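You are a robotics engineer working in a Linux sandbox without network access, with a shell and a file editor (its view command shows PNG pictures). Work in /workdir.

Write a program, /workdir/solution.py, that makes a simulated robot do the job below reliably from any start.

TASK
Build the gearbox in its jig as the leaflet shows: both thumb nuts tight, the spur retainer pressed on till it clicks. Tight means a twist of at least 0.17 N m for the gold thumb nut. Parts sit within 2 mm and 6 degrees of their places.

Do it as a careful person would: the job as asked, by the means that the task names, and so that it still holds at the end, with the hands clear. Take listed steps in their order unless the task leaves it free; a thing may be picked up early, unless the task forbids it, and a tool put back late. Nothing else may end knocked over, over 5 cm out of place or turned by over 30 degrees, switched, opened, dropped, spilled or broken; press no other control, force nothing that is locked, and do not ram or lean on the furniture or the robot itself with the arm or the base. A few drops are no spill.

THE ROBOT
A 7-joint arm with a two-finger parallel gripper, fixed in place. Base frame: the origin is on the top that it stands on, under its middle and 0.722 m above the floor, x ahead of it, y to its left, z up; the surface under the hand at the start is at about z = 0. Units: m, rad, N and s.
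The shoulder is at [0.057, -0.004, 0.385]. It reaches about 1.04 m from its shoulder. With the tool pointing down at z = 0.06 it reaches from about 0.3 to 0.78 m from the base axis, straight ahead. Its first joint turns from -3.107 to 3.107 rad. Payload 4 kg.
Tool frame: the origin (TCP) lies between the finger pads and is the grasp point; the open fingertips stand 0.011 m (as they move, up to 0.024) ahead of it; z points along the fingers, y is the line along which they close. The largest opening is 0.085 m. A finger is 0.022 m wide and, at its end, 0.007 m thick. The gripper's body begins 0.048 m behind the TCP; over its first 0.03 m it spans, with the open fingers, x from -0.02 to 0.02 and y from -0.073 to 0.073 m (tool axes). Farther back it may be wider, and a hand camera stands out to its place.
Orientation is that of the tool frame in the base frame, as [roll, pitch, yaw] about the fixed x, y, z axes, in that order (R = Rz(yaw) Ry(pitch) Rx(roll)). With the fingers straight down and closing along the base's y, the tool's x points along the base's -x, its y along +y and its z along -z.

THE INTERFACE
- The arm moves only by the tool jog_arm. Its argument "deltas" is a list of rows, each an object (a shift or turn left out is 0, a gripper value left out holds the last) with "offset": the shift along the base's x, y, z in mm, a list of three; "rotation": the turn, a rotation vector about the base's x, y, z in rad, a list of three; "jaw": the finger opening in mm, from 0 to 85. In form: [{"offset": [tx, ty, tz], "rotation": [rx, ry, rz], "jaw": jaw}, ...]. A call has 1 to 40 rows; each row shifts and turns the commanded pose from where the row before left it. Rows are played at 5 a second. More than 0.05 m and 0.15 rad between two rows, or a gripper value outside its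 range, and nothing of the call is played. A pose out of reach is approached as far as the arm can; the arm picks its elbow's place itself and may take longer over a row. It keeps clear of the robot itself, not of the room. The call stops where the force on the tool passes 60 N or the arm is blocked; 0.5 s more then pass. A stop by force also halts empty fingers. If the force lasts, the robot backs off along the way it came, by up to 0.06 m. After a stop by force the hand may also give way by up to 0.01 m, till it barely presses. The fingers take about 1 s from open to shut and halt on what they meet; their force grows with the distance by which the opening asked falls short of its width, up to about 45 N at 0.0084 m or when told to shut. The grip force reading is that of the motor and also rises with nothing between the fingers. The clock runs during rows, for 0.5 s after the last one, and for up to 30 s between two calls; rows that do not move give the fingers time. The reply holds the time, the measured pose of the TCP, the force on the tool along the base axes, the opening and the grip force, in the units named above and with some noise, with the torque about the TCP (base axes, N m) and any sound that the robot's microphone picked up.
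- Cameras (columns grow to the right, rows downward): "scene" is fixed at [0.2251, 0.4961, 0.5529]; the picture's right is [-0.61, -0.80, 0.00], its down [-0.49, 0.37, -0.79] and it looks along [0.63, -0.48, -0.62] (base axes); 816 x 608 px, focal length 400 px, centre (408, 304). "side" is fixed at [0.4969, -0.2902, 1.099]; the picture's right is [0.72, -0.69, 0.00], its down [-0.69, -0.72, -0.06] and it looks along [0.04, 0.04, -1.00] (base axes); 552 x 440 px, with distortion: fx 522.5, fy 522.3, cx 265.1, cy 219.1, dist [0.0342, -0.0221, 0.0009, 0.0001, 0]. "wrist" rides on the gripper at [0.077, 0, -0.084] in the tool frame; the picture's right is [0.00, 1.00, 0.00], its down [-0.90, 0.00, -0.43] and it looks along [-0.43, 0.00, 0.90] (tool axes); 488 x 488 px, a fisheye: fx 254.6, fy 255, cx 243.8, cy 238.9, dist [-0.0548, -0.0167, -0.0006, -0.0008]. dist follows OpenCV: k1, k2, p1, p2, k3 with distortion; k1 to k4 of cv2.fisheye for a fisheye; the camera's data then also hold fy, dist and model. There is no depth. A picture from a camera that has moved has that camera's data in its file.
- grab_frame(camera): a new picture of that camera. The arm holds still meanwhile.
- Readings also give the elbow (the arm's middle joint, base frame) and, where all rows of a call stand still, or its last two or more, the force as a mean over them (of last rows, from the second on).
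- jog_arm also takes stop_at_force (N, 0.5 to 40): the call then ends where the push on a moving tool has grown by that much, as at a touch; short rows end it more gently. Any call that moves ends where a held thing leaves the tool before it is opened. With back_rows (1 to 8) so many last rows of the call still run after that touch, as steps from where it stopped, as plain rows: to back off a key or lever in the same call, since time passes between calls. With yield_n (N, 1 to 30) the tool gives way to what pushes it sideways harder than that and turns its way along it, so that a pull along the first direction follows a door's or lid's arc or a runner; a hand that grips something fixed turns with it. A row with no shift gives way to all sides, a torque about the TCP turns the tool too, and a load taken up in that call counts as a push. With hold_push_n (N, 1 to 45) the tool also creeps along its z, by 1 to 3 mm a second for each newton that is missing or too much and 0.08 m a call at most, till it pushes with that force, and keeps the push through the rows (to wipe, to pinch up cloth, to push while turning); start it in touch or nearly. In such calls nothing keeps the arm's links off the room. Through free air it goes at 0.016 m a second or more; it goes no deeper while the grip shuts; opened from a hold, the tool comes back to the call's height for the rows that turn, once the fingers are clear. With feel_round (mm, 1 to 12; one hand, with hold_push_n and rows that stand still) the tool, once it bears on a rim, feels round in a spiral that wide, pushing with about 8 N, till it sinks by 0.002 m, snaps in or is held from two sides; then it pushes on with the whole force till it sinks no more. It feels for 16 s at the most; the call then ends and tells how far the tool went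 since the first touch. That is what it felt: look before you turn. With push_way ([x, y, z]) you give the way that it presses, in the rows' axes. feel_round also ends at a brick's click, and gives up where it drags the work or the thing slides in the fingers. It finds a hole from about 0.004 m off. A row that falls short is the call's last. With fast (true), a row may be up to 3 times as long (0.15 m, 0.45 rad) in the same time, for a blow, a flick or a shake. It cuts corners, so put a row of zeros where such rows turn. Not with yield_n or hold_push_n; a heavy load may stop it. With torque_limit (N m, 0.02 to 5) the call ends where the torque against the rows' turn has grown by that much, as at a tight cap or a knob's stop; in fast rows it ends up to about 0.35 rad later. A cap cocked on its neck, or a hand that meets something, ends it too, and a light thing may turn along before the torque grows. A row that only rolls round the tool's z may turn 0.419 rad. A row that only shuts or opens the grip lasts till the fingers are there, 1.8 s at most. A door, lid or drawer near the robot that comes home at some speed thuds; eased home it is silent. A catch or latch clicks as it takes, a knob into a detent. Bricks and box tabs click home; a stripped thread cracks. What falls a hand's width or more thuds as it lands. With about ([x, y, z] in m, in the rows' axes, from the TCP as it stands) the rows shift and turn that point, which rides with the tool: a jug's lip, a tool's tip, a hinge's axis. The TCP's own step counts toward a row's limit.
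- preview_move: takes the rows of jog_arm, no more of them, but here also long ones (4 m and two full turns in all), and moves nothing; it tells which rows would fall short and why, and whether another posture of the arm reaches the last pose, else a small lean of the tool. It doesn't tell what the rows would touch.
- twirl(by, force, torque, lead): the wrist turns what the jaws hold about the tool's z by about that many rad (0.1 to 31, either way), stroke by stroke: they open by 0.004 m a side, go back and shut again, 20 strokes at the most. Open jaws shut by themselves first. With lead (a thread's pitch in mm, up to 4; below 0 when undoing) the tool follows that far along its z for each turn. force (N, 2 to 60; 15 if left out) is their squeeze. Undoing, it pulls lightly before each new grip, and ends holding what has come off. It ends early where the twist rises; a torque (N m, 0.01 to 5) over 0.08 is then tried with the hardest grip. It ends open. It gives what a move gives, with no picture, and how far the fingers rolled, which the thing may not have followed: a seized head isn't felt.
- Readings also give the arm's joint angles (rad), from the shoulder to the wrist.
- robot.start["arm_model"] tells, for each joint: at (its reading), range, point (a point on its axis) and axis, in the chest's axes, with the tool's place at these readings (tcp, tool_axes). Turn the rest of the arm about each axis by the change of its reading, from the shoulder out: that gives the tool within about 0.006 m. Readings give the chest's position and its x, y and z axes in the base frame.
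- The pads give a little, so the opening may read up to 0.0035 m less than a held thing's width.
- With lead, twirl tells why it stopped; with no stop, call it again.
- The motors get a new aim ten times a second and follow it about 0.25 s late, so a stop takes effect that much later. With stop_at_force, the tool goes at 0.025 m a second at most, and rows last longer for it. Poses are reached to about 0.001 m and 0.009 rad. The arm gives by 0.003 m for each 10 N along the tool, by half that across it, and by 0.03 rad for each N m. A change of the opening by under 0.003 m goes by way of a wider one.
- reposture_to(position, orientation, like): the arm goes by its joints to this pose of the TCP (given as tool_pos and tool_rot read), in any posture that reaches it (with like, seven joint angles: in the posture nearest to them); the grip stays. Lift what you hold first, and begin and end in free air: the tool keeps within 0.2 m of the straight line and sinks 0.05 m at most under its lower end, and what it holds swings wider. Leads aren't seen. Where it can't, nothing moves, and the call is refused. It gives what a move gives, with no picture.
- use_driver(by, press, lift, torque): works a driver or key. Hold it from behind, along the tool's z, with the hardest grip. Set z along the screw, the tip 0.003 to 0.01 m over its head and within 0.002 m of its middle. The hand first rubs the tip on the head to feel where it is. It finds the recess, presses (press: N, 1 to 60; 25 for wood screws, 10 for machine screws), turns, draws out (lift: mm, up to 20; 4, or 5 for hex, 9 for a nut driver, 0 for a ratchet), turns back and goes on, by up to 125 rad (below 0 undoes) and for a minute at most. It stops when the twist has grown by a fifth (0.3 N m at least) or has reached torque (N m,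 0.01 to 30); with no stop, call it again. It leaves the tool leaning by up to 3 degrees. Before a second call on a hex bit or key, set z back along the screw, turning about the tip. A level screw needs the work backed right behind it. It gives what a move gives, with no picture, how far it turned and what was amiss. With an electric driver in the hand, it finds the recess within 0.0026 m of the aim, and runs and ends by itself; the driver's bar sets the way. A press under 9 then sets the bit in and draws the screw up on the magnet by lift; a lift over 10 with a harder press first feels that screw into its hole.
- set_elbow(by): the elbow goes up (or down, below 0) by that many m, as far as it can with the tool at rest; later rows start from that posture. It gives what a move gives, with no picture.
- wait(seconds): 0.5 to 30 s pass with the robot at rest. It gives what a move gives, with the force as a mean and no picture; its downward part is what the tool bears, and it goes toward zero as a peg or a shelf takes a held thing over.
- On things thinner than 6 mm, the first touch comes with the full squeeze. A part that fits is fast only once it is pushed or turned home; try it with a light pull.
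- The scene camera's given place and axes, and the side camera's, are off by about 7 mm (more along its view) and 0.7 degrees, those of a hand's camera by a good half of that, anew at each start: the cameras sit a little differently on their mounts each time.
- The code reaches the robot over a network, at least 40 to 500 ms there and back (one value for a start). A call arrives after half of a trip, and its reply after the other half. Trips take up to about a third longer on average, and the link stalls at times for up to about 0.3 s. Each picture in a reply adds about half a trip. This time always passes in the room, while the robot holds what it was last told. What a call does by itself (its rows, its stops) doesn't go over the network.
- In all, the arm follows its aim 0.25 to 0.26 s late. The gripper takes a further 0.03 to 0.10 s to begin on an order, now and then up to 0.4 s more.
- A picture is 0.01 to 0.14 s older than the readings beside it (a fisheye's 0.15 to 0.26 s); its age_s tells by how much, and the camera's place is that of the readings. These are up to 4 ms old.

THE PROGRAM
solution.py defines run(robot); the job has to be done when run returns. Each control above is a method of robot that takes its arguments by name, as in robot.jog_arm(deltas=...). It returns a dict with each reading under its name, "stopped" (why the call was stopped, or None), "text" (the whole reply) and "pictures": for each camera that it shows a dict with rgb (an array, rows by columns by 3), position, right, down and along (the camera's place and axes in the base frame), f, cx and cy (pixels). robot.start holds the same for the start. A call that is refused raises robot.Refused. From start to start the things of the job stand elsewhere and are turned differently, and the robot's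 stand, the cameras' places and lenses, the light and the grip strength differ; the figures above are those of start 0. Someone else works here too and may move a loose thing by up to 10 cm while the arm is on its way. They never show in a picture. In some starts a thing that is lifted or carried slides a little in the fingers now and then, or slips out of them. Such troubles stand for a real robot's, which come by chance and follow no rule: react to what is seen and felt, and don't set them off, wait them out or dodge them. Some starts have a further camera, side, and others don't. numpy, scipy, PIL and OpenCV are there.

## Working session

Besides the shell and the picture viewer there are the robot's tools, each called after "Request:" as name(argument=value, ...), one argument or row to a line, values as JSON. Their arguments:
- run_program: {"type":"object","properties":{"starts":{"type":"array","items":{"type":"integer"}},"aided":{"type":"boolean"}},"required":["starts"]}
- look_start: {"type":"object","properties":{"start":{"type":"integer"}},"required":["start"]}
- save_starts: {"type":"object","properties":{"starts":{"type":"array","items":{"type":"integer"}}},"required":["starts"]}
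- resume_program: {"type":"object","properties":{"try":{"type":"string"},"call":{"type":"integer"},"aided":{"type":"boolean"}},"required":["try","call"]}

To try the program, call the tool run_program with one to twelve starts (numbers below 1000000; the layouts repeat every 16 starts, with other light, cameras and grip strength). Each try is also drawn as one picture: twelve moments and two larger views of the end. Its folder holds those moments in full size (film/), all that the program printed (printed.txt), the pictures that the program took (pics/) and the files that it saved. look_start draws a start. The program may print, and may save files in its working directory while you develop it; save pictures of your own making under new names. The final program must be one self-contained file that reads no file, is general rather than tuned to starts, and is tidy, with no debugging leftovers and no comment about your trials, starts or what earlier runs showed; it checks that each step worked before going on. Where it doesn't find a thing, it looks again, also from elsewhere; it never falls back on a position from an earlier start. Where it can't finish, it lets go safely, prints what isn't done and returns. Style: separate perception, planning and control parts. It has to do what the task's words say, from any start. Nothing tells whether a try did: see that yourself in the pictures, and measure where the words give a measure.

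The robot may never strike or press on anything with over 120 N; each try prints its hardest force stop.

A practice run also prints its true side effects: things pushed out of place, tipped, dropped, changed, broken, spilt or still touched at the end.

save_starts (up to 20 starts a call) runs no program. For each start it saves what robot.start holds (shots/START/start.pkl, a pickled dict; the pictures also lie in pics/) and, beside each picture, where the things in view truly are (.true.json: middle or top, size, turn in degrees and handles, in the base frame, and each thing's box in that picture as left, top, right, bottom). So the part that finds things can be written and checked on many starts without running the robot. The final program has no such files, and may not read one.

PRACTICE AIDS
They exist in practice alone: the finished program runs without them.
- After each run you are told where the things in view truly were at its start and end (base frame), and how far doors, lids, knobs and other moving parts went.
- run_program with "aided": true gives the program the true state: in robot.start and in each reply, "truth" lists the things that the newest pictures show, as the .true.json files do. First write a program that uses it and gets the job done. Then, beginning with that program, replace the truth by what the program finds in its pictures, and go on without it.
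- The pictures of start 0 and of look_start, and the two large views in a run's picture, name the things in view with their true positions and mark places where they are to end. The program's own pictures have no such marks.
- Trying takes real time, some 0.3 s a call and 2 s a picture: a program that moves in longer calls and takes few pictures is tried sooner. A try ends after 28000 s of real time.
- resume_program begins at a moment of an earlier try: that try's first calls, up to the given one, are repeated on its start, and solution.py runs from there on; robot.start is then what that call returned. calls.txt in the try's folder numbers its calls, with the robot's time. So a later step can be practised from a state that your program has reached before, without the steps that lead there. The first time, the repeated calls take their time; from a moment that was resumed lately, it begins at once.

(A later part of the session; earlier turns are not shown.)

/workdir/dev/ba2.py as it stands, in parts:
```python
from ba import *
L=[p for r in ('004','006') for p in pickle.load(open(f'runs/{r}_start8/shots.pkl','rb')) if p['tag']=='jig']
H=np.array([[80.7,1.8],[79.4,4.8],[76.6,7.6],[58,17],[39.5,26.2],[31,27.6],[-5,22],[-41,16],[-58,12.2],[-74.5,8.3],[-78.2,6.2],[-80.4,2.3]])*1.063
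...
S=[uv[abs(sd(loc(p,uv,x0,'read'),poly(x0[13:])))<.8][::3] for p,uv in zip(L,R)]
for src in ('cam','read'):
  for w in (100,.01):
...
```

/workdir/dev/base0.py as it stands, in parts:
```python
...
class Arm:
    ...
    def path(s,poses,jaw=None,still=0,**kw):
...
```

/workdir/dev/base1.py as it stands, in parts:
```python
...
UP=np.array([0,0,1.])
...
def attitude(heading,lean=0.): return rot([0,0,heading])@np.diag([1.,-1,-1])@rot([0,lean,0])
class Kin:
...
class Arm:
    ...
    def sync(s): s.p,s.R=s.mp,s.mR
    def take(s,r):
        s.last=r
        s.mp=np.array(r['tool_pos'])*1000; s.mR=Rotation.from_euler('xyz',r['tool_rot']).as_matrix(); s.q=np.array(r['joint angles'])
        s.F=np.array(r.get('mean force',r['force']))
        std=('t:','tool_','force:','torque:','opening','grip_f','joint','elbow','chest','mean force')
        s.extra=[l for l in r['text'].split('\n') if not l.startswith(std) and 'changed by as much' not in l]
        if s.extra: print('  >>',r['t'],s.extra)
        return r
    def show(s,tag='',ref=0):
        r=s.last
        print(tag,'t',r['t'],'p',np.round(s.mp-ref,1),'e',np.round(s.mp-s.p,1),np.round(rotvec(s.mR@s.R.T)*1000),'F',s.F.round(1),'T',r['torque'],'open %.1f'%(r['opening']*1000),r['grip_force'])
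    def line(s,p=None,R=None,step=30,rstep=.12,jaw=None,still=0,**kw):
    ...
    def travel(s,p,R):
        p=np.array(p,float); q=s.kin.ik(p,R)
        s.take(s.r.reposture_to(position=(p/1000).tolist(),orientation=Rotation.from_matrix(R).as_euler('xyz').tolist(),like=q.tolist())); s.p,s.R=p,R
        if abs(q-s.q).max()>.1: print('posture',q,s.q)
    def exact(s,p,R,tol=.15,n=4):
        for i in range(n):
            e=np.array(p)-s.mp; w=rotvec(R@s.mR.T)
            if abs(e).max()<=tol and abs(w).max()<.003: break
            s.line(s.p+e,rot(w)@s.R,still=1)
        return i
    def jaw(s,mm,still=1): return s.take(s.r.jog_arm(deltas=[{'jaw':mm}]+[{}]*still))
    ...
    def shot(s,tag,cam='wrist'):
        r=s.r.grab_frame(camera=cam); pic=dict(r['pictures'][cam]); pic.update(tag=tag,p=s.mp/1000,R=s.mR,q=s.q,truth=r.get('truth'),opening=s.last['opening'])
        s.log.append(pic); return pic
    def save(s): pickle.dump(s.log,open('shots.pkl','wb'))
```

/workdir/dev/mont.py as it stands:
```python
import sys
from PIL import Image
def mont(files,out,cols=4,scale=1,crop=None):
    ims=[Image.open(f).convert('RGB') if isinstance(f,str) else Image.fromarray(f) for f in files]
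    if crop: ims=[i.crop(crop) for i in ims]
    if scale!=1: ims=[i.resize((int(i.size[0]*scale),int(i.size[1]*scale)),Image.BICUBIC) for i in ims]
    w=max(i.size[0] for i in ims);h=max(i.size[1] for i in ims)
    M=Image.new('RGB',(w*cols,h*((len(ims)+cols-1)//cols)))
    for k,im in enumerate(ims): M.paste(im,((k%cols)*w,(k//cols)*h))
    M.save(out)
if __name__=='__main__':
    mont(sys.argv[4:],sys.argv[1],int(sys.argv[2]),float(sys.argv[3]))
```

```bash
cd /workdir; head -32 $(ls -d runs/* | tail -1)/printed.txt
```

```text
[ 0.201  0.925  0.     1.668 -0.     0.548 -1.771] (array([549.453, 101.091,  60.24 ]), array([[ 0.001, -1.   , -0.   ],
       [-1.   , -0.001, -0.   ],
       [ 0.   ,  0.   , -1.   ]]))
tr t 7.3 p [399.8 150.1 299.9] e [-0.2  0.1 -0.1] [ 4. -0. -2.] F [0.6 0.2 0.2] T [0.01, 0.0, -0.01] open 85.3 0.0
[ 0.442  0.272  0.038  1.909 -0.016  0.958 -0.396]
tr t 11.9 p [549.8  99.6 119.3] e [-0.2 -0.4 -0.7] [4. 2. 3.] F [ 0.2 -0.4 -0.4] T [0.01, -0.01, -0.01] open 85.3 0.1
[ 0.215  0.808  0.03   1.662 -0.04   0.672 -1.731]
 t 13.2 p [549.2 101.   58.8] e [-0.8  1.  -1.2] [4. 2. 5.] F [-0.2 -0.5 -0.9] T [0.01, 0.0, -0.02] open 85.3 0.1
[ 0.218  0.927  0.031  1.67  -0.054  0.546 -1.719]
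[0.3, 0, 0] [-1.   1.  -0.9] [ 4. -1.  5.]
[0.3, 0, 0] [-0.3  0.8  0.4] [ 4. -1.  3.]
[0.3, 0, 0] [-0.7  0.8  0.4] [ 4. -1.  3.]
[0.3, 0, 0] [ 0.  -0.1  0.2] [ 4. -1.  3.]
[-0.3, 0, 0] [ 0.4 -0.1  0.2] [ 4. -1.  3.]
[-0.3, 0, 0] [-0.4  0.   0.1] [ 4. -1.  5.]
[-0.3, 0, 0] [-0.1  0.   0. ] [ 4. -1.  3.]
[-0.3, 0, 0] [0.2 0.  0. ] [ 4. -1.  3.]
[0, 0.3, 0] [-0.2  0.   0. ] [ 4. -1.  3.]
[0, 0.3, 0] [-0.1  0.8  0. ] [ 4. -1.  5.]
[0, 0.3, 0] [-0.1  0.5  0. ] [ 4. -1.  5.]
[0, 0, -3] [0.5 0.7 0.2] [ 4. -1.  3.]
[0, 0, -3] [0.2 0.5 0.4] [ 4. -1.  5.]
[0, 0, -3] [ 0.   0.8 -0.1] [ 4. -1.  3.]
[0, 0, -3] [ 0.4 -0.2 -0.1] [ 4. -1.  3.]
[0, 0, 3] [ 0.  -0.3  0.3] [ 4. -1.  3.]
[0, 0, 3] [-0.1 -0.3  0.2] [ 4. -1.  3.]
85 0.0853 10.9 36.4
70 0.0705 16.2 42.1
60 0.0603 18.9 47.1
50 0.0505 20.8 51.9
40 0.0406 22.4 56.6
30 0.0306 23.5 61.1
```

```bash
cd /workdir
sed -i "s/for r in ('004','006') for p/for r in ('004','006','007') for p/; s/for src in ('cam','read'):/for src in ('read',):/" dev/ba2.py; python3 dev/ba2.py
cat dev/base1.py > solution.py; cat >> solution.py <<'E'
def reach(w): return np.interp(w,[0,10,20,30,40,50,60,70,85],[24,24.4,24.2,23.5,22.4,20.8,18.9,16.2,10.9])
J=np.array([440.9,195.3,12])
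def tr(a,name,near):
    L=[t for t in a.r.grab_frame(camera='side')['truth'] if name in t['name']]
    if not L: return None
    t=min(L,key=lambda t:np.linalg.norm(np.array(t['centre'][:2])*1000-near[:2]))
    return (np.array(t['centre'])*1000-J).round(1),t['yaw'],t['tilt'],np.array(t['foot_top_z'])*1000-12
def step(a,name,xy,w,tip,x,z,entry,hd=-1.5708,lean=0,hd2=-1.5708):
    print('=====',name)
    R=attitude(hd,lean); c=np.r_[xy,0]
    a.travel(c+[0,0,100]-attitude(hd)[:,0]*(40+lean*100),R); a.jaw(min(85,w+12)); a.shot('pre '+name)
    g=c+UP*tip-R[:,2]*reach(w)+R[:,0]*(9 if lean else 0)+UP*2*np.sin(lean)
    a.line(g+UP*45); a.line(g,still=1); a.exact(g,R,.5,2); a.jaw(max(0,w-9),2); a.show('grip',g)
    off=a.mR.T@(c-a.mp); a.shot('grip '+name)
    a.line(g+UP*80,still=1); a.shot('lift '+name)
    R2=attitude(hd2,lean); t=J+[x,0,z]-R2@off
    a.travel(t+UP*(entry+25),R2); a.line(t+UP*(entry+3),still=1); a.exact(t+UP*(entry+3),R2,.4,3); a.show('above',t); a.shot('above '+name)
    a.line(a.p-UP*(entry+6),step=2,stop_at_force=5); a.show('touch',t)
    if a.mp[2]-t[2]>1 and 'nut' not in name:
        a.take(a.r.jog_arm(deltas=[{}]*10,hold_push_n=12,feel_round=3,push_way=[0,0,-1])); a.sync(); a.show('felt',t)
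        if a.mp[2]-t[2]>1:
            a.line(a.p-UP*(a.mp[2]-t[2]+4),step=2,stop_at_force=8); a.show('touch',t)
    if 'nut' in name:
        for k in range(3):
            r=a.take(a.r.twirl(by=20,force=20,torque=.25,lead=2)); a.sync(); a.show('twirl',t); print(tr(a,name,t))
            if 'twist' in ' '.join(a.extra): break
    a.jaw(w+8); a.line(a.p+UP*50); a.travel(J+[x,0,z+70]-attitude(hd2)[:,0]*40,attitude(hd2)); a.jaw(85); a.shot('post '+name); print(tr(a,name,t))
    a.line(a.p+UP*30)
def run(robot):
    a=Arm(robot)
    try:
        a.travel([400,200,300],attitude(-1))
        step(a,'case',[361+8,323],55,.8,8,0,8)
        step(a,'blue',[272,218],28,4.4,33,6,4)
        step(a,'red',[406,45],22,4.4,-34,6,4)
        step(a,'pin',[486,248],8,13,-7,6,9)
    finally: a.save()
E
python3 - <<'E'
s=open('/workdir/solution.py').read()
s=s.replace("hd=-1.5708,lean=0,hd2=-1.5708","hd=0,lean=0,hd2=0")
s=s.replace("""    finally""","""        step(a,'idler gear',[463,58],31,3,-7,15,13)
        step(a,'diff',[675,33],12,27,33,6,8)
        step(a,'shaft',[753,124],8,35,-34,6,8)
        step(a,'cover',[159-8*.875,318+8*.485],55,8,8,6,45,hd=np.radians(151))
    finally""")
open('/workdir/solution.py','w').write(s)
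E
```

```text
read he [ 6.37  1.75 -7.7  -5.08  6.75  0.09] intr [-0.  0.  0. -0.] jig [ -3.55 -11.82   2.37  -0.84] [0.13, 0.07, 0.06, 0.18, 0.09, 0.17, 0.06, 0.12, 0.17, 0.15, 0.15, 0.08, 0.09, 0.16, 0.12, 0.12, 0.08, 0.2]
[[ 0.05  0.01 -0.09  0.36  0.05  0.01  0.03 -0.01  0.03 -0.03  0.03 -0.07  0.42 -0.18 -0.14 -0.1  -0.04 -0.19]
 [-0.12  0.02 -0.04 -0.2   0.09 -0.17 -0.01 -0.07 -0.12 -0.12  0.18  0.01  0.06  0.15 -0.12  0.1  -0.01  0.16]
 [-0.38  1.2  -0.68 -0.14  0.1   0.74  0.56 -0.99 -1.27 -0.67  0.28 -0.07  0.26 -0.52  1.53  0.04 -0.04 -0.21]
 [-0.27 -0.12  0.3   0.61 -2.07  0.06  0.48  0.65  1.5   2.42  0.82 -0.81  3.06 -1.77  0.39  2.27 -1.75  2.59]]
[[84.97, 1.88], [83.9, 5.21], [80.7, 7.94], [61.1, 17.85], [41.78, 27.98], [32.63, 29.53], [-5.29, 23.32], [-43.23, 16.96], [-61.09, 12.67], [-78.6, 8.99], [-83.11, 7.2], [-85.86, 2.71]]
read he [ 6.17  1.79 -6.76 -6.46  9.23  0.22] intr [-5.04  0.66 -0.01 -2.42] jig [ -3.55 -11.82   2.48  -0.89] [0.1, 0.06, 0.07, 0.17, 0.1, 0.15, 0.07, 0.11, 0.15, 0.14, 0.15, 0.09, 0.07, 0.18, 0.12, 0.11, 0.09, 0.18]
[[ 0.04  0.01 -0.11  0.31  0.04 -0.04  0.03 -0.02  0.03 -0.01 -0.01  0.07  0.17 -0.25 -0.1   0.05 -0.08 -0.2 ]
 [-0.1   0.02 -0.04 -0.2   0.09 -0.16 -0.02 -0.05 -0.1  -0.12  0.17 -0.02  0.02  0.16 -0.09  0.08 -0.01  0.13]
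 [-0.03  1.   -0.92  0.19  0.23  0.54  0.71 -0.74 -1.01 -0.46  0.11 -0.09 -0.73 -0.86  1.62  0.91 -0.34 -0.04]
 [ 0.71  0.82  0.82 -0.08 -1.25 -0.7   1.26 -0.06  0.83  0.7   1.13 -1.86  0.76 -2.27 -0.11  0.72 -1.85  0.91]]
```

Request:
run_program(
  starts=[8],
  aided=true,
)

```text
start 8: the program ran to its end; ended at 312 s after 213 calls; force stops 0; side effects: none; picture: runs/008_start8/film.png
truly, at the start (base frame, m): gearbox case middle [0.361, 0.323, 0.026], turned 0.0 degrees; small red bearing middle [0.406, 0.045, 0.004], turned 154.0 degrees; large blue bearing middle [0.239, 0.094, 0.004], turned 164.0 degrees; small red bearing middle [0.336, -0.027, 0.004], turned -112.0 degrees; large blue bearing middle [0.272, 0.218, 0.004], turned -109.0 degrees; idler pin middle [0.486, 0.248, 0.011], turned -78.0 degrees; top shaft middle [0.753, 0.124, 0.031], turned 57.0 degrees; differential gear middle [0.675, 0.033, 0.021], turned -62.0 degrees; idler gear middle [0.463, 0.058, 0.006], turned -72.0 degrees; gearbox cover middle [0.159, 0.318, 0.016], turned 151.0 degrees; slipper plate middle [0.773, 0.407, 0.004], turned 6.0 degrees; yellow spur gear middle [0.691, 0.2, 0.004], turned -38.0 degrees; gold thumb nut middle [0.503, 0.296, 0.006], turned -171.0 degrees; gold thumb nut middle [0.624, 0.225, 0.006], turned 72.0 degrees; spur retainer middle [0.398, 0.097, 0.007], turned -73.0 degrees; gearbox leaflet middle [0.478, 0.483, 0.133], turned -2.0 degrees
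truly, at the end (base frame, m): gearbox case middle [0.441, 0.195, 0.038], turned 0.0 degrees; small red bearing middle [0.406, 0.195, 0.025], turned 151.0 degrees; large blue bearing middle [0.239, 0.094, 0.004], turned 164.0 degrees; small red bearing middle [0.336, -0.027, 0.004], turned -112.0 degrees; top shaft middle [0.712, 0.086, 0.009], turned -117.0 degrees; differential gear middle [0.473, 0.194, 0.042], turned -73.0 degrees; gearbox cover middle [0.441, 0.195, 0.037], turned 0.0 degrees; slipper plate middle [0.773, 0.407, 0.004], turned 6.0 degrees; yellow spur gear middle [0.691, 0.2, 0.004], turned -38.0 degrees; gold thumb nut middle [0.503, 0.296, 0.006], turned -171.0 degrees; gold thumb nut middle [0.624, 0.225, 0.006], turned 72.0 degrees; spur retainer middle [0.398, 0.097, 0.007], turned -73.0 degrees; gearbox leaflet middle [0.478, 0.483, 0.133], turned -2.0 degrees; new rotor middle [-0.015, 0.265, 0.057], turned 0.0 degrees
n 31.0 41.6
touch t 191.0 p [ 1.3 -0.7  2.1] e [0. 0. 0.] [0. 0. 0.] F [0.  0.5 1. ] T [0.01, 0.01, -0.01] open 31.0 42.4
(array([-5.9, -0.3, 23. ]), -72.0, 0, array([17., 29.]))
===== diff
grip t 208.4 p [ 0.7 -0.4  0.2] e [ 0.3 -1.3  0.8] [-0.  1. -3.] F [ 0.1 -0.2  0.3] T [-0.01, -0.04, 0.02] open 12.1 31.8
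above t 217.1 p [ 0.7  0.3 10.9] e [ 0.9 -0.4  0.3] [ 2. -1.  2.] F [ 0.3  0.5 -0.4] T [0.03, 0.0, -0.02] open 11.6 31.2
touch t 218.6 p [ 0.5  0.5 10.6] e [0. 0. 0.] [0. 0. 0.] F [ 0.5 -0.7  0.2] T [-0.02, 0.0, 0.0] open 11.6 32.0
  >> 230.1 ['the tool went since the first touch: [-0.0017, -0.0024, -0.0083]', 'stopped in row 10: it sank and bears again, or is held from two sides; the commanded pose is now the measured one']
felt t 230.1 p [-1.6 -1.7  2.2] e [0. 0. 0.] [0. 0. 0.] F [-1.2  0.1  7.2] T [0.0, 0.01, 0.01] open 11.6 31.2
touch t 231.6 p [-1.4 -1.6  2.1] e [0. 0. 0.] [0. 0. 0.] F [ 0.7 -0.1 -0.6] T [0.01, 0.01, 0.02] open 11.6 31.4
(array([32.1, -2.3, 30. ]), -74.0, 0, array([ 9., 51.]))
===== shaft
grip t 250.5 p [ 0.3  0.1 -0.3] e [ 0.5 -1.   0.9] [-3. -0.  2.] F [0.  0.3 0.1] T [0.02, 0.0, -0.02] open 7.9 42.9
  >> 253.3 ['stopped: the held thing left the tool; the commanded pose is now the measured one']
posture [ 0.512  0.698  0.     2.026 -0.     0.418 -0.512] [ 0.182  1.246  0.019  0.552 -0.012  1.346 -0.169]
above t 259.8 p [-0.  -1.1 11. ] e [ 1.3  0.1 -0.7] [-0. -1. -2.] F [0.  0.3 0.4] T [-0.03, 0.01, -0.03] open 0.1 34.5
touch t 262.1 p [-1.2 -1.1 -2.6] e [ 0.1  0.1 -0.3] [-0. -1. -2.] F [ 1.   0.4 -0.2] T [0.0, 0.0, -0.02] open 0.1 34.3
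(array([ 271.1, -109.3,   -3. ]), -117.0, 99, array([-19.,  13.]))
===== cover
grip t 283.7 p [ 0.7 -0.6 -0.4] e [-0.   0.7  0.2] [-1.  1. -2.] F [-0.   0.2  0.5] T [0.1, 0.28, 0.03] open 54.2 41.7
above t 296.0 p [ 0.6  0.3 48.2] e [ 0.1  0.8 -0.2] [-2. -5.  5.] F [ 0.1  0.6 -1.9] T [0.01, 0.02, -0.01] open 54.2 41.9
touch t 297.7 p [ 0.9  0.6 45.1] e [0. 0. 0.] [0. 0. 0.] F [ 0.   0.4 -1.9] T [0.0, 0.0, 0.03] open 54.2 42.1
  >> 304.1 ['the tool went since the first touch: [-0.0012, -0.0011, -0.0415]', 'stopped in row 10: it sank and bears again, or is held from two sides; the commanded pose is now the measured one']
felt t 304.1 p [-0.5 -0.5  3.3] e [0. 0. 0.] [0. 0. 0.] F [-0.5  0.2  3.5] T [-0.04, -0.14, -0.05] open 54.2 40.9
touch t 305.5 p [-0.4 -0.6  3.3] e [0. 0. 0.] [0. 0. 0.] F [ 0.4 -0.1  0.1] T [0.0, -0.21, 0.0] open 54.2 40.9
(array([ 0.1, -0.3, 25. ]), 0.0, 0, array([ 9., 40.]))
```

```bash
cd /workdir; head -40 $(ls -d runs/* | tail -1)/printed.txt
```

```text
===== case
grip t 21.2 p [ 0.5 -0.1 -0.4] e [0.6 0.6 0.9] [-2.  3.  3.] F [0.1 0.  0.4] T [0.0, -0.02, 0.0] open 54.2 41.3
above t 29.3 p [-0.2  0.  11.8] e [-0.2  0.9 -0.1] [ 2. -2.  3.] F [-0.2 -0.9 -1.6] T [0.01, -0.03, -0.02] open 54.2 42.1
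touch t 31.8 p [-0.3 -0.3  0.2] e [0. 0. 0.] [0. 0. 0.] F [ 0.   0.5 -2.1] T [0.0, -0.01, -0.03] open 54.2 41.7
(array([ 0.1, -0.3, 26. ]), 0.0, 0, array([ 0., 51.]))
===== blue
grip t 48.2 p [ 0.2 -0.6  0.3] e [-0.7 -1.2 -0.1] [3. 0. 1.] F [0.1 0.1 0.5] T [0.02, -0.01, 0.01] open 27.0 41.5
above t 56.6 p [ 0.5 -0.   6.7] e [ 0.2 -0.5  0.1] [-4. -4.  2.] F [ 0.2  0.  -0.8] T [-0.01, -0.04, 0.03] open 27.0 41.5
touch t 58.2 p [0.2 0.1 3.1] e [0. 0. 0.] [0. 0. 0.] F [-0.2 -0.5  0.6] T [0.01, -0.01, -0.03] open 27.0 41.7
  >> 75.5 ['the tool went since the first touch: [-0.0013, 0.0017, -0.0004]']
felt t 75.5 p [-1.1  1.8  2.7] e [0. 0. 0.] [0. 0. 0.] F [ 0.1 -0.1  7.6] T [-0.13, -0.12, -0.08] open 27.0 40.8
touch t 76.9 p [-1.1  1.8  2.7] e [0. 0. 0.] [0. 0. 0.] F [-0.1 -0.8  0.5] T [0.0, 0.01, -0.02] open 27.0 41.1
(array([32.1,  1.7, 13. ]), -106.0, 0, array([ 9., 17.]))
===== red
grip t 93.7 p [-0.1 -0.8 -0.5] e [ 0.5 -0.4 -0.7] [ 2.  3. -0.] F [0.3 0.2 0.2] T [0.01, 0.0, 0.01] open 22.0 41.8
above t 101.8 p [-1.  -0.4  7. ] e [-1.  -0.1 -0.6] [ 1. -4. -0.] F [-0.2  0.3  0. ] T [-0.02, -0.04, -0.03] open 22.0 42.1
touch t 103.5 p [-0.2  0.2  3.1] e [0. 0. 0.] [0. 0. 0.] F [0.3 0.6 0.1] T [-0.01, -0.02, -0.01] open 22.0 42.2
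  >> 111.7 ['the tool went since the first touch: [0.0021, 0.0014, 0.0001]', 'stopped in row 10: it sank and bears again, or is held from two sides; the commanded pose is now the measured one']
felt t 111.7 p [2.  1.6 3.2] e [0. 0. 0.] [0. 0. 0.] F [-0.3  0.4  7.9] T [-0.02, 0.03, 0.02] open 22.0 42.3
touch t 113.0 p [1.9 1.6 3.2] e [0. 0. 0.] [0. 0. 0.] F [ 0.1 -0.2  1.4] T [-0.01, -0.02, 0.02] open 22.0 41.8
(array([-32.9,   0.7,  13. ]), 154.0, 0, array([ 9., 17.]))
===== pin
grip t 130.0 p [ 0.  -0.3 -0.2] e [ 0.1 -0.2  0.3] [ 1.  0. -3.] F [ 0.2 -0.   0. ] T [0.0, 0.01, -0.02] open 8.0 42.1
above t 137.8 p [-0.7 -0.6 12.2] e [-0.3 -0.1  0.8] [-2. -0.  1.] F [-0.3 -0.2 -0.6] T [0.01, 0.02, -0.04] open 7.6 43.3
touch t 139.3 p [-0.6 -0.7 11. ] e [0. 0. 0.] [0. 0. 0.] F [ 0.1 -0.6  0. ] T [-0.01, -0.02, -0.01] open 7.6 42.9
  >> 143.0 ['the tool went since the first touch: [0.0005, 0.0, -0.008]', 'stopped in row 10: it sank and bears again, or is held from two sides; the commanded pose is now the measured one']
felt t 143.0 p [-0.1 -0.5  3.1] e [0. 0. 0.] [0. 0. 0.] F [-1.  -0.7  7.5] T [-0.01, 0.01, -0.01] open 7.6 42.6
touch t 144.4 p [-0.1 -0.5  3.1] e [0. 0. 0.] [0. 0. 0.] F [-0.2  0.4  0.6] T [0.0, 0.01, -0.01] open 7.6 42.9
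(array([-7.9, -1.3, 20. ]), -76.0, 0, array([ 9., 31.]))
===== idler gear
grip t 161.3 p [-0.5 -0.2 -0.1] e [-0.6  0.4 -0.4] [-3.  2.  1.] F [ 0.2 -0.2  0.1] T [0.0, -0.02, 0.01] open 31.0 42.5
above t 169.4 p [ 0.  -0.3 16. ] e [ 0.1 -0.7 -0.3] [-1.  1. -5.] F [-0.8 -0.4 -0.6] T [-0.02, 0.0, 0.01] open 31.0 42.1
touch t 172.3 p [0.1 0.2 2.2] e [0. 0. 0.] [0. 0. 0.] F [-1.2 -0.2  0.9] T [0.0, 0.03, 0.05] open 31.0 42.4
  >> 189.5 ['the tool went since the first touch: [0.0015, -0.0011, 0.0]']
felt t 189.5 p [ 1.7 -0.9  2.1] e [0. 0. 0.] [0. 0. 0.] F [-0.1 -0.8  7.8] T [0.07, 0.0, -0.01] open 31.0 41.6
touch t 191.0 p [ 1.3 -0.7  2.1] e [0. 0. 0.] [0. 0. 0.] F [0.  0.5 1. ] T [0.01, 0.01, -0.01] open 31.0 42.4
(array([-5.9, -0.3, 23. ]), -72.0, 0, array([17., 29.]))
===== diff
grip t 208.4 p [ 0.7 -0.4  0.2] e [ 0.3 -1.3  0.8] [-0.  1. -3.] F [ 0.1 -0.2  0.3] T [-0.01, -0.04, 0.02] open 12.1 31.8
above t 217.1 p [ 0.7  0.3 10.9] e [ 0.9 -0.4  0.3] [ 2. -1.  2.] F [ 0.3  0.5 -0.4] T [0.03, 0.0, -0.02] open 11.6 31.2
```

```bash
cd /workdir; python3 - <<'E'
import sys; sys.path.insert(0,'dev')
from vis import *
L=pickle.load(open('runs/008_start8/shots.pkl','rb')); D={p['tag']:p for p in L}
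mont([D[k]['rgb'] for k in ('above case','above blue','above red','above pin','above idler gear','above diff','lift shaft','above cover')],'tmp/m.png',4,2.2,(130,170,350,420))
E
```

```text
(no output)
```

View /workdir/tmp/m.png

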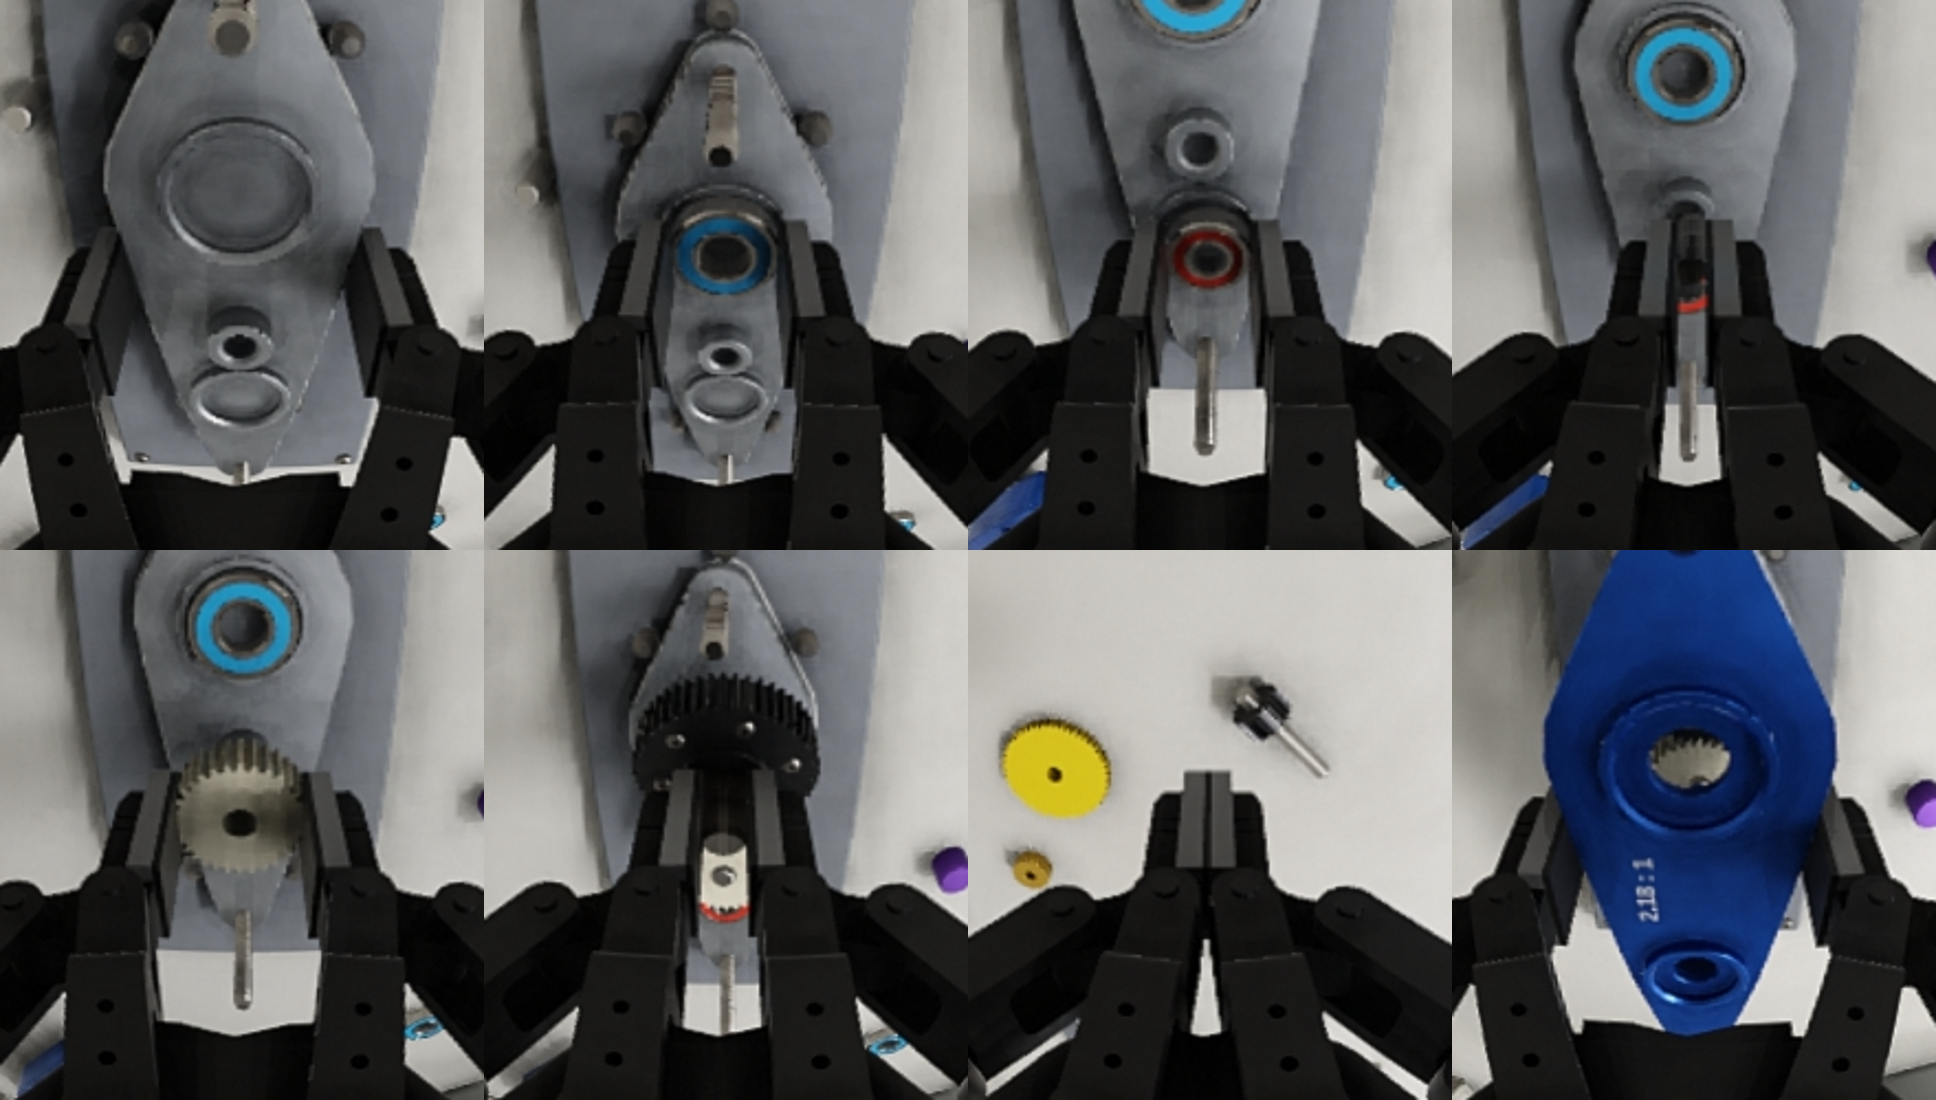

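```bash
cd /workdir
python3 - <<'E'
s=open('/workdir/solution.py').read()
s=s[:s.index('def run(')]
s=s.replace("if a.mp[2]-t[2]>1 and 'nut' not in name:","if a.mp[2]-t[2]>1.5 and 'nut' not in name and 'ret' not in name:")
s=s.replace("    a.jaw(w+8);","""    if 'ret' in name:
        for k in range(12):
            a.line(a.p-UP*1.5,still=2); a.show('press',t)
            if a.F[2]>35 or a.extra: break
        a.line(a.mp)
    a.jaw(w+8);""")
s+='''def run(robot):
    a=Arm(robot)
    try:
        a.travel([400,200,300],attitude(-1))
        step(a,'case',[361+6,323],55,.8,6,0,8)
        for hd in (-1.57,-1):
            R=attitude(hd,-.5); a.travel(J+[0,0,40]-R[:,2]*50,R); a.shot('side')
        a.line(a.p+UP*30)
        step(a,'blue',[272,218],28,4.4,33,9,4)
        step(a,'red',[406,45],22,4.4,-34,9,4)
        step(a,'pin',[486,248],8,11,-7,9,8)
        step(a,'idler gear',[463,58],31,3,-7,17,14)
        step(a,'shaft',[753,124],8,35,-34,9,8)
        step(a,'diff',[675,33],12,27,33,9,8)
        R=attitude(-1.57,-.5); a.travel(J+[0,0,60]-R[:,2]*50,R); a.shot('side')
        a.line(a.p+UP*30)
        step(a,'cover',[159-8*.875,318+8*.485],55,8,8,9,62,hd=np.radians(151))
        step(a,'nut',[503,296],22,3,77,36,15,hd=-1.57)
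        step(a,'nut',[624,225],22,3,-77,36,15)
        step(a,'blue',[239,94],28,3,33,36,15,hd=.5,lean=-.4,hd2=.5)
        step(a,'red',[336,-27],22,4.4,-34,36,35)
        step(a,'slipper',[773,407],38,1,-34,44,27,hd=.3,lean=.45)
        step(a,'yellow',[691,200],53,1.5,-34,52,19)
        step(a,'retainer',[398,97],17,2,-34,60,11)
        R=attitude(-1.57,-.5); a.travel(J+[0,0,70]-R[:,2]*50,R); a.shot('side')
    finally: a.save()
'''
open('/workdir/solution.py','w').write(s)
E
```

```text
(no output)
```

Request:
run_program(
  starts=[8],
  aided=true,
)

```text
start 8: the program ran to its end; ended at 948 s after 414 calls; force stops 0; side effects: none; picture: runs/009_start8/film.png
truly, at the start (base frame, m): gearbox case middle [0.361, 0.323, 0.026], turned 0.0 degrees; small red bearing middle [0.406, 0.045, 0.004], turned 154.0 degrees; large blue bearing middle [0.239, 0.094, 0.004], turned 164.0 degrees; small red bearing middle [0.336, -0.027, 0.004], turned -112.0 degrees; large blue bearing middle [0.272, 0.218, 0.004], turned -109.0 degrees; idler pin middle [0.486, 0.248, 0.011], turned -78.0 degrees; top shaft middle [0.753, 0.124, 0.031], turned 57.0 degrees; differential gear middle [0.675, 0.033, 0.021], turned -62.0 degrees; idler gear middle [0.463, 0.058, 0.006], turned -72.0 degrees; gearbox cover middle [0.159, 0.318, 0.016], turned 151.0 degrees; slipper plate middle [0.773, 0.407, 0.004], turned 6.0 degrees; yellow spur gear middle [0.691, 0.2, 0.004], turned -38.0 degrees; gold thumb nut middle [0.503, 0.296, 0.006], turned -171.0 degrees; gold thumb nut middle [0.624, 0.225, 0.006], turned 72.0 degrees; spur retainer middle [0.398, 0.097, 0.007], turned -73.0 degrees; gearbox leaflet middle [0.478, 0.483, 0.133], turned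 -2.0 degrees
truly, at the end (base frame, m): gearbox case middle [0.437, 0.214, 0.038], turned -22.0 degrees; large blue bearing middle [0.238, 0.093, 0.004], turned 163.0 degrees; small red bearing middle [0.336, -0.024, 0.004], turned -106.0 degrees; top shaft middle [0.406, 0.226, 0.052], turned 36.0 degrees; differential gear middle [0.467, 0.201, 0.042], turned -89.0 degrees; gearbox cover middle [0.437, 0.213, 0.036], turned -22.0 degrees; slipper plate middle [0.368, 0.133, 0.011], turned -56.0 degrees; yellow spur gear middle [0.413, 0.165, 0.016], turned -41.0 degrees; gold thumb nut middle [0.508, 0.185, 0.054], turned -126.0 degrees; gold thumb nut middle [0.365, 0.242, 0.054], turned 28.0 degrees; spur retainer middle [0.391, 0.2, 0.021], turned -64.0 degrees; gearbox leaflet middle [0.363, 0.508, 0.133], turned 3.0 degrees
52.6 42.2
above t 873.7 p [-0.4 -0.5 22.3] e [ 0.9 -0.2  0.7] [-1.  1.  0.] F [ 0.5  0.1 -0.8] T [-0.01, -0.01, -0.06] open 52.6 42.2
touch t 875.5 p [-1.1 -0.6 18.7] e [0. 0. 0.] [0. 0. 0.] F [-0.2  0.1  1.1] T [0.02, 0.0, 0.0] open 52.6 42.0
  >> 892.8 ['the tool went since the first touch: [0.0, -0.002, 0.0]']
felt t 892.8 p [-0.9 -1.8 18.2] e [0. 0. 0.] [0. 0. 0.] F [0.  0.  7.8] T [0.24, -0.03, 0.02] open 52.6 42.1
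touch t 894.2 p [-0.6 -1.5 18.1] e [0. 0. 0.] [0. 0. 0.] F [0.4 0.6 1. ] T [0.03, -0.01, -0.02] open 52.6 41.6
(array([-30.9,  -3.3,  26. ]), -33.0, 70, array([-3., 55.]))
===== retainer
grip t 910.7 p [ 0.  -0.1  0.3] e [ 0.5  0.2 -0.4] [ 1. -4.  3.] F [-0.1 -0.2  0.1] T [-0.01, 0.01, 0.01] open 16.4 33.8
above t 918.5 p [-0.9  0.5 14. ] e [0.3 0.3 0. ] [-2. -2.  1.] F [ 0.6  0.1 -0.1] T [0.03, 0.02, 0.01] open 16.4 34.3
touch t 921.2 p [-1.2  0.1 -3.3] e [-0.  -0.1 -0.3] [-2. -2.  1.] F [ 0.1 -0.5  0.4] T [0.0, 0.0, 0.01] open 16.4 33.8
press t 922.4 p [-1.3  0.2 -4.2] e [-0.1 -0.   0.3] [-1. -2.  3.] F [ 0.1  0.1 -0.1] T [0.0, -0.02, 0.0] open 16.4 34.4
press t 923.7 p [-1.3  0.2 -6.2] e [-0.1 -0.  -0.2] [-3. -2.  2.] F [-0.2 -0.  -0.3] T [0.03, -0.01, 0.01] open 16.4 33.5
press t 925.0 p [-1.1  0.3 -7.6] e [ 0.1  0.1 -0.1] [-3. -2.  2.] F [0.1 0.4 0. ] T [-0.02, -0.01, -0.01] open 16.4 33.7
press t 926.2 p [-1.   0.2 -9.6] e [ 0.2 -0.  -0.6] [-3. -2.  2.] F [-0.2  0.2 -0.6] T [0.0, 0.01, -0.01] open 16.4 33.9
press t 927.5 p [ -1.2   0.4 -10.7] e [-0.   0.2 -0.2] [-3. -2.  3.] F [0.  0.1 0.2] T [-0.02, 0.0, -0.02] open 16.4 34.2
press t 928.8 p [ -1.1   0.3 -12.7] e [ 0.1  0.1 -0.7] [-3. -2.  1.] F [ 0.2  0.  -0.3] T [0.0, -0.01, 0.0] open 16.4 34.0
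press t 930.0 p [ -1.1   0.3 -13.6] e [ 0.1  0.1 -0.1] [-1. -2.  3.] F [ 0.3 -0.5 -0.1] T [0.01, 0.02, 0.01] open 16.4 34.0
press t 931.3 p [ -1.2   0.3 -15.8] e [-0.   0.1 -0.8] [-2. -2.  1.] F [-0.1  0.2  0.1] T [0.01, 0.03, 0.03] open 16.4 33.4
press t 932.6 p [ -1.2   0.2 -16.8] e [-0.  -0.  -0.3] [-2. -2.  1.] F [ 0.3 -0.2 -0.3] T [0.01, 0.01, -0.01] open 16.4 34.1
press t 933.8 p [ -1.2   0.1 -19.1] e [-0.  -0.1 -1.1] [-3. -2.  1.] F [ 0.  -0.1 -0. ] T [0.0, 0.02, -0.02] open 16.4 34.0
press t 935.1 p [ -1.1   0.3 -19.7] e [ 0.1  0.1 -0.2] [-3. -2.  1.] F [ 0.2  0.3 -0.1] T [-0.03, 0.0, 0.03] open 16.4 33.4
press t 936.4 p [ -1.    0.3 -21. ] e [0.2 0.1 0. ] [-3. -2.  1.] F [ 0.2  0.2 -0.1] T [0.04, 0.04, 0.0] open 16.4 33.9
(array([-49.9,   4.7,   9. ]), -64.0, 90, array([-1., 18.]))
```

```bash
cd /workdir; grep -v -E '^(grip|above)' $(ls -d runs/* | tail -1)/printed.txt | sed -E 's/ e \[[^]]*\] \[[^]]*\]//' | head -56
```

```text
===== case
touch t 28.9 p [-0.5 -0.5  7.3] F [ 0.1 -0.1 -2.1] T [0.04, 0.02, 0.01] open 51.1 23.8
  >> 37.9 ['the tool went since the first touch: [-0.0087, -0.0003, -0.0063]', 'stopped in row 10: it sank and bears again, or is held from two sides; the commanded pose is now the measured one']
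felt t 37.9 p [-9.  -0.4  1.2] F [-2.   1.   6.1] T [0.03, 0.02, 0.0] open 51.1 22.7
touch t 39.2 p [-8.7 -0.2  1.4] F [-0.3 -0.1 -2.3] T [0.0, 0.04, -0.01] open 51.1 22.4
(array([ 0.1, -0.3, 26. ]), 0.0, 0, array([ 0., 51.]))
===== blue
touch t 75.0 p [-0.  -0.5  2. ] F [-0.4 -0.1 -0.9] T [0.0, -0.02, -0.01] open 27.2 41.4
  >> 87.1 ['the tool went since the first touch: [0.0, 0.0018, -0.0012]', 'stopped in row 10: it sank and bears again, or is held from two sides; the commanded pose is now the measured one']
felt t 87.1 p [-0.3  1.3 -0.2] F [-0.9 -0.6  8. ] T [0.01, 0.02, 0.02] open 27.2 41.1
(array([33.1,  1.7, 13. ]), -106.0, 0, array([ 9., 17.]))
===== red
touch t 111.0 p [ 0.1  0.  -0.1] F [-0.8 -0.9 -0.1] T [0.0, -0.05, -0.03] open 22.1 41.9
(array([-33.9,   0.7,  13. ]), 155.0, 0, array([ 9., 17.]))
===== pin
touch t 137.8 p [-0.5  0.4  0.1] F [0.6 0.  1.9] T [-0.01, -0.02, -0.01] open 7.8 42.4
(array([-7.9,  0.7, 20. ]), -77.0, 0, array([ 9., 31.]))
===== idler gear
touch t 164.7 p [ 0.1 -0.5 -0. ] F [-0.7  0.1  0.7] T [0.04, 0.02, -0.03] open 30.9 42.2
(array([-6.9, -0.3, 23. ]), -72.0, 0, array([17., 29.]))
===== shaft
touch t 196.7 p [-0.1  0.3  0.1] F [-0.3 -0.2 -0.3] T [-0.05, -0.01, 0.02] open 8.0 42.7
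(array([-33.9,   0.7,  40. ]), 57.0, 0, array([ 9., 71.]))
===== diff
touch t 226.1 p [0.4 0.2 0.1] F [-0.2  0.5  0.3] T [-0.02, 0.0, 0.01] open 11.9 30.4
(array([33.1, -1.3, 30. ]), -63.0, 0, array([ 9., 51.]))
===== cover
touch t 273.1 p [ 0.3 -0.7 -0. ] F [-0.6  1.  -0.4] T [-0.03, 0.01, 0.06] open 54.4 41.9
(array([ 0.1, -1.3, 25. ]), 0.0, 0, array([ 9., 40.]))
===== nut
touch t 309.1 p [-0.5 -0.1  6.1] F [ 1.  -0.5  0.4] T [-0.05, -0.02, -0.05] open 21.6 42.2
  >> 371.0 ['fingers rolled: 15.708', 'strokes: 6']
twirl t 371.0 p [-0.9 -0.6  4.6] F [ 0.1 -0.1  0.1] T [-0.01, 0.02, 0.03] open 32.6 0.1
(array([76.1, -1.3, 45. ]), 102.0, 0, array([39., 51.]))
  >> 441.7 ['fingers rolled: 15.708', 'strokes: 6']
twirl t 441.7 p [-1.1  0.1  2.5] F [ 0.2 -0.1  0.1] T [0.01, -0.03, 0.02] open 32.6 0.0
(array([76.1, -0.3, 43. ]), -77.0, 0, array([37., 49.]))
  >> 490.1 ['fingers rolled: 6.51', 'strokes: 5', 'stopped: the twist at the wrist rose to the torque asked for']
twirl t 490.1 p [-1.5 -1.5  1. ] F [-0.   0.3 -0.2] T [0.01, -0.02, 0.02] open 32.6 0.1
(array([76.1, -1.3, 42. ]), -104.0, 0, array([36., 48.]))
(array([76.1, -1.3, 42. ]), -104.0, 0, array([36., 48.]))
===== nut
touch t 520.5 p [-0.1  0.5  5.5] F [ 1.1 -1.1 -0.3] T [0.04, -0.04, -0.04] open 21.2 41.7
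  >> 581.8 ['fingers rolled: 15.882', 'strokes: 6']
twirl t 581.8 p [0.5 0.3 3.8] F [ 0.2 -0.2  0.1] T [0.02, 0.01, 0.0] open 32.1 0.1
(array([-77.9,  -0.3,  45. ]), -114.0, 0, array([39., 51.]))
  >> 653.1 ['fingers rolled: 15.708', 'strokes: 6']
twirl t 653.1 p [-0.3  0.3  1. ] F [ 0.  -0.  -0.1] T [-0.02, 0.0, -0.02] open 32.1 0.1
(array([-77.9,   0.7,  43. ]), 65.0, 0, array([37., 49.]))
  >> 701.1 ['fingers rolled: 6.301', 'strokes: 5', 'stopped: the twist at the wrist rose to the torque asked for']
twirl t 701.1 p [ 0.3  0.2 -0.5] F [ 0. -0.  0.] T [0.02, 0.01, 0.02] open 32.1 0.2
(array([-76.9,  -0.3,  42. ]), 50.0, 0, array([36., 48.]))
(array([-76.9,  -0.3,  42. ]), 50.0, 0, array([36., 48.]))
===== blue
  >> 721.4 ['stopped in row 3: the held thing left the tool; the commanded pose is now the measured one']
touch t 731.7 p [0.9 0.  8.4] F [0.5 0.8 0.8] T [0.01, 0.01, -0.02] open 18.9 0.0
```

```bash
cd /workdir; R=runs/009_start8; head -3 $R/printed.txt; awk '/===== blue/{n++} n>=2' $R/printed.txt | sed -E 's/ e \[[^]]*\] \[[^]]*\]//' | head -24 | cut -c1-220; ls -l --time-style=full-iso $R/pics | awk '{print $7,$9}' | sed -n '2p;20p;$p'; python3 - <<'E'
import sys; sys.path.insert(0,'dev')
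from vis import *
L=pickle.load(open('runs/009_start8/shots.pkl','rb')); D={p['tag']:p for p in L}
for p in L:
    t=[t for t in p['truth'] if t['name'] in('gearbox case','gearbox leaflet')]
    if p['tag'][-4:] in('case','blue',' red','pper'): print(p['tag'],[(x['centre'][:2],x['yaw']) for x in t])
S=[p['rgb'][20:330,40:450] for p in L if p['tag']=='side']
mont([S[0],S[2],D['post nut']['rgb'][20:330,40:450]],'tmp/m.png',3,1.6)
E
```

```text
===== case
grip t 21.1 p [-0.2 -0.3 -0.1] e [0.4 0.3 1. ] [-0.  1. -2.] F [-0.  -0.1  0.4] T [0.02, -0.09, 0.03] open 53.6 32.7
above t 27.1 p [-0.3  0.  11.4] e [ 0.1  1.5 -1. ] [ 1. -2.  0.] F [ 0.7 -0.9 -2.2] T [-0.02, 0.0, 0.02] open 51.1 24.1
===== blue
grip t 720.0 p [1.7 0.  6. ] F [ 1.  -1.2 39.1] T [-0.01, 0.38, 0.2] open 22.7 17.7
  >> 721.4 ['stopped in row 3: the held thing left the tool; the commanded pose is now the measured one']
above t 729.2 p [ 0.7 -0.5 18.3] F [0.2 0.8 0. ] T [-0.01, -0.02, -0.03] open 18.9 0.1
touch t 731.7 p [0.9 0.  8.4] F [0.5 0.8 0.8] T [0.01, 0.01, -0.02] open 18.9 0.0
  >> 749.0 ['the tool went since the first touch: [-0.0005, -0.0002, -0.004]']
felt t 749.0 p [ 0.4 -0.3  4.2] F [-0.3  2.   8.1] T [-0.14, -0.01, 0.01] open 18.9 0.1
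touch t 750.4 p [-0.9  0.6  4.6] F [0.3 3.2 0.7] T [-0.07, 0.11, -0.02] open 18.2 0.1
(array([27.1,  5.7, 13. ]), -132.0, 0, array([ 9., 17.]))
===== red
posture [-0.114  0.634  0.     2.545  0.    -0.037  0.114] [-0.553  0.74  -0.597  2.529 -1.489 -0.389  1.574]
  >> 772.2 ['stopped in row 3: the held thing left the tool; the commanded pose is now the measured one']
grip t 772.2 p [ 1.8 -0.1  3.6] F [-0.  -0.3  4.5] T [0.03, 0.02, 0.0] open 12.5 0.0
above t 786.4 p [ 0.3 -1.2 37.6] F [0.  0.3 0.2] T [0.03, 0.02, 0.0] open 12.5 0.0
touch t 791.5 p [ 0.2  0.2 -4.3] F [ 0.6  0.3 -1.1] T [-0.01, -0.01, 0.0] open 12.5 0.1
(array([-35.9,  28.7,  13. ]), 127.0, 0, array([ 9., 17.]))
===== slipper
grip t 809.8 p [-0.   0.8  0. ] F [0.  0.1 0. ] T [-0.03, 0.0, -0.03] open 37.0 33.4
above t 822.0 p [ 0.2  0.1 30.3] F [-0.1  0.6 -0.1] T [-0.02, 0.0, -0.02] open 37.0 33.3
touch t 824.6 p [ 0.5  0.7 19.5] F [ 0.4 -0.7  0.4] T [-0.01, 0.02, 0.0] open 37.0 34.0
  >> 841.9 ['the tool went since the first touch: [-0.0013, 0.0005, -0.0004]']
felt t 841.9 p [-0.7  1.8 18.7] F [ 0.1 -1.   7.7] T [0.26, -0.01, -0.06] open 37.0 33.3
touch t 843.4 p [-1.1  2.3 19. ] F [ 0.5 -1.6  2.4] T [0.08, 0.01, 0.0] open 37.0 32.9
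(array([-72.9, -62.3,  -1. ]), -56.0, 158, array([-15.,  12.]))
00:00:00.000000000 000_scene.json
00:00:00.000000000 035_wrist.json
00:00:00.000000000 460_wrist.png
pre case [([0.361, 0.323], 0.0), ([0.478, 0.483], -2.0)]
grip case [([0.361, 0.323], 0.0), ([0.478, 0.483], -2.0)]
lift case [([0.361, 0.323], 0.0), ([0.478, 0.483], -2.0)]
above case [([0.447, 0.195], 0.0), ([0.478, 0.483], -2.0)]
post case [([0.441, 0.195], 0.0), ([0.478, 0.483], -2.0)]
pre blue [([0.441, 0.195], 0.0), ([0.478, 0.483], -2.0)]
grip blue [([0.441, 0.195], 0.0), ([0.478, 0.483], -2.0)]
lift blue [([0.441, 0.195], 0.0)]
above blue [([0.441, 0.195], 0.0), ([0.478, 0.483], -2.0)]
post blue [([0.441, 0.196], 0.0), ([0.478, 0.483], -2.0)]
pre red [([0.441, 0.196], 0.0)]
grip red [([0.441, 0.196], 0.0), ([0.478, 0.483], -2.0)]
lift red [([0.441, 0.196], 0.0), ([0.478, 0.483], -2.0)]
above red [([0.441, 0.196], 0.0), ([0.478, 0.483], -2.0)]
post red [([0.441, 0.196], 0.0), ([0.478, 0.483], -2.0)]
pre blue [([0.441, 0.196], 0.0)]
grip blue [([0.441, 0.196], 0.0)]
lift blue [([0.441, 0.196], 0.0)]
above blue [([0.44, 0.218], -24.0), ([0.478, 0.483], -2.0)]
post blue [([0.437, 0.213], -21.0), ([0.478, 0.483], -2.0)]
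pre red [([0.437, 0.213], -21.0)]
grip red [([0.437, 0.213], -21.0)]
lift red [([0.437, 0.213], -21.0)]
above red [([0.437, 0.213], -21.0), ([0.478, 0.483], -2.0)]
post red [([0.437, 0.213], -21.0), ([0.478, 0.483], -2.0)]
pre slipper [([0.437, 0.213], -21.0), ([0.478, 0.484], -1.0)]
grip slipper [([0.437, 0.213], -21.0), ([0.478, 0.484], -1.0)]
lift slipper [([0.437, 0.213], -21.0), ([0.478, 0.484], -1.0)]
above slipper [([0.437, 0.213], -21.0), ([0.363, 0.508], 3.0)]
post slipper [([0.437, 0.214], -22.0), ([0.363, 0.508], 3.0)]
```

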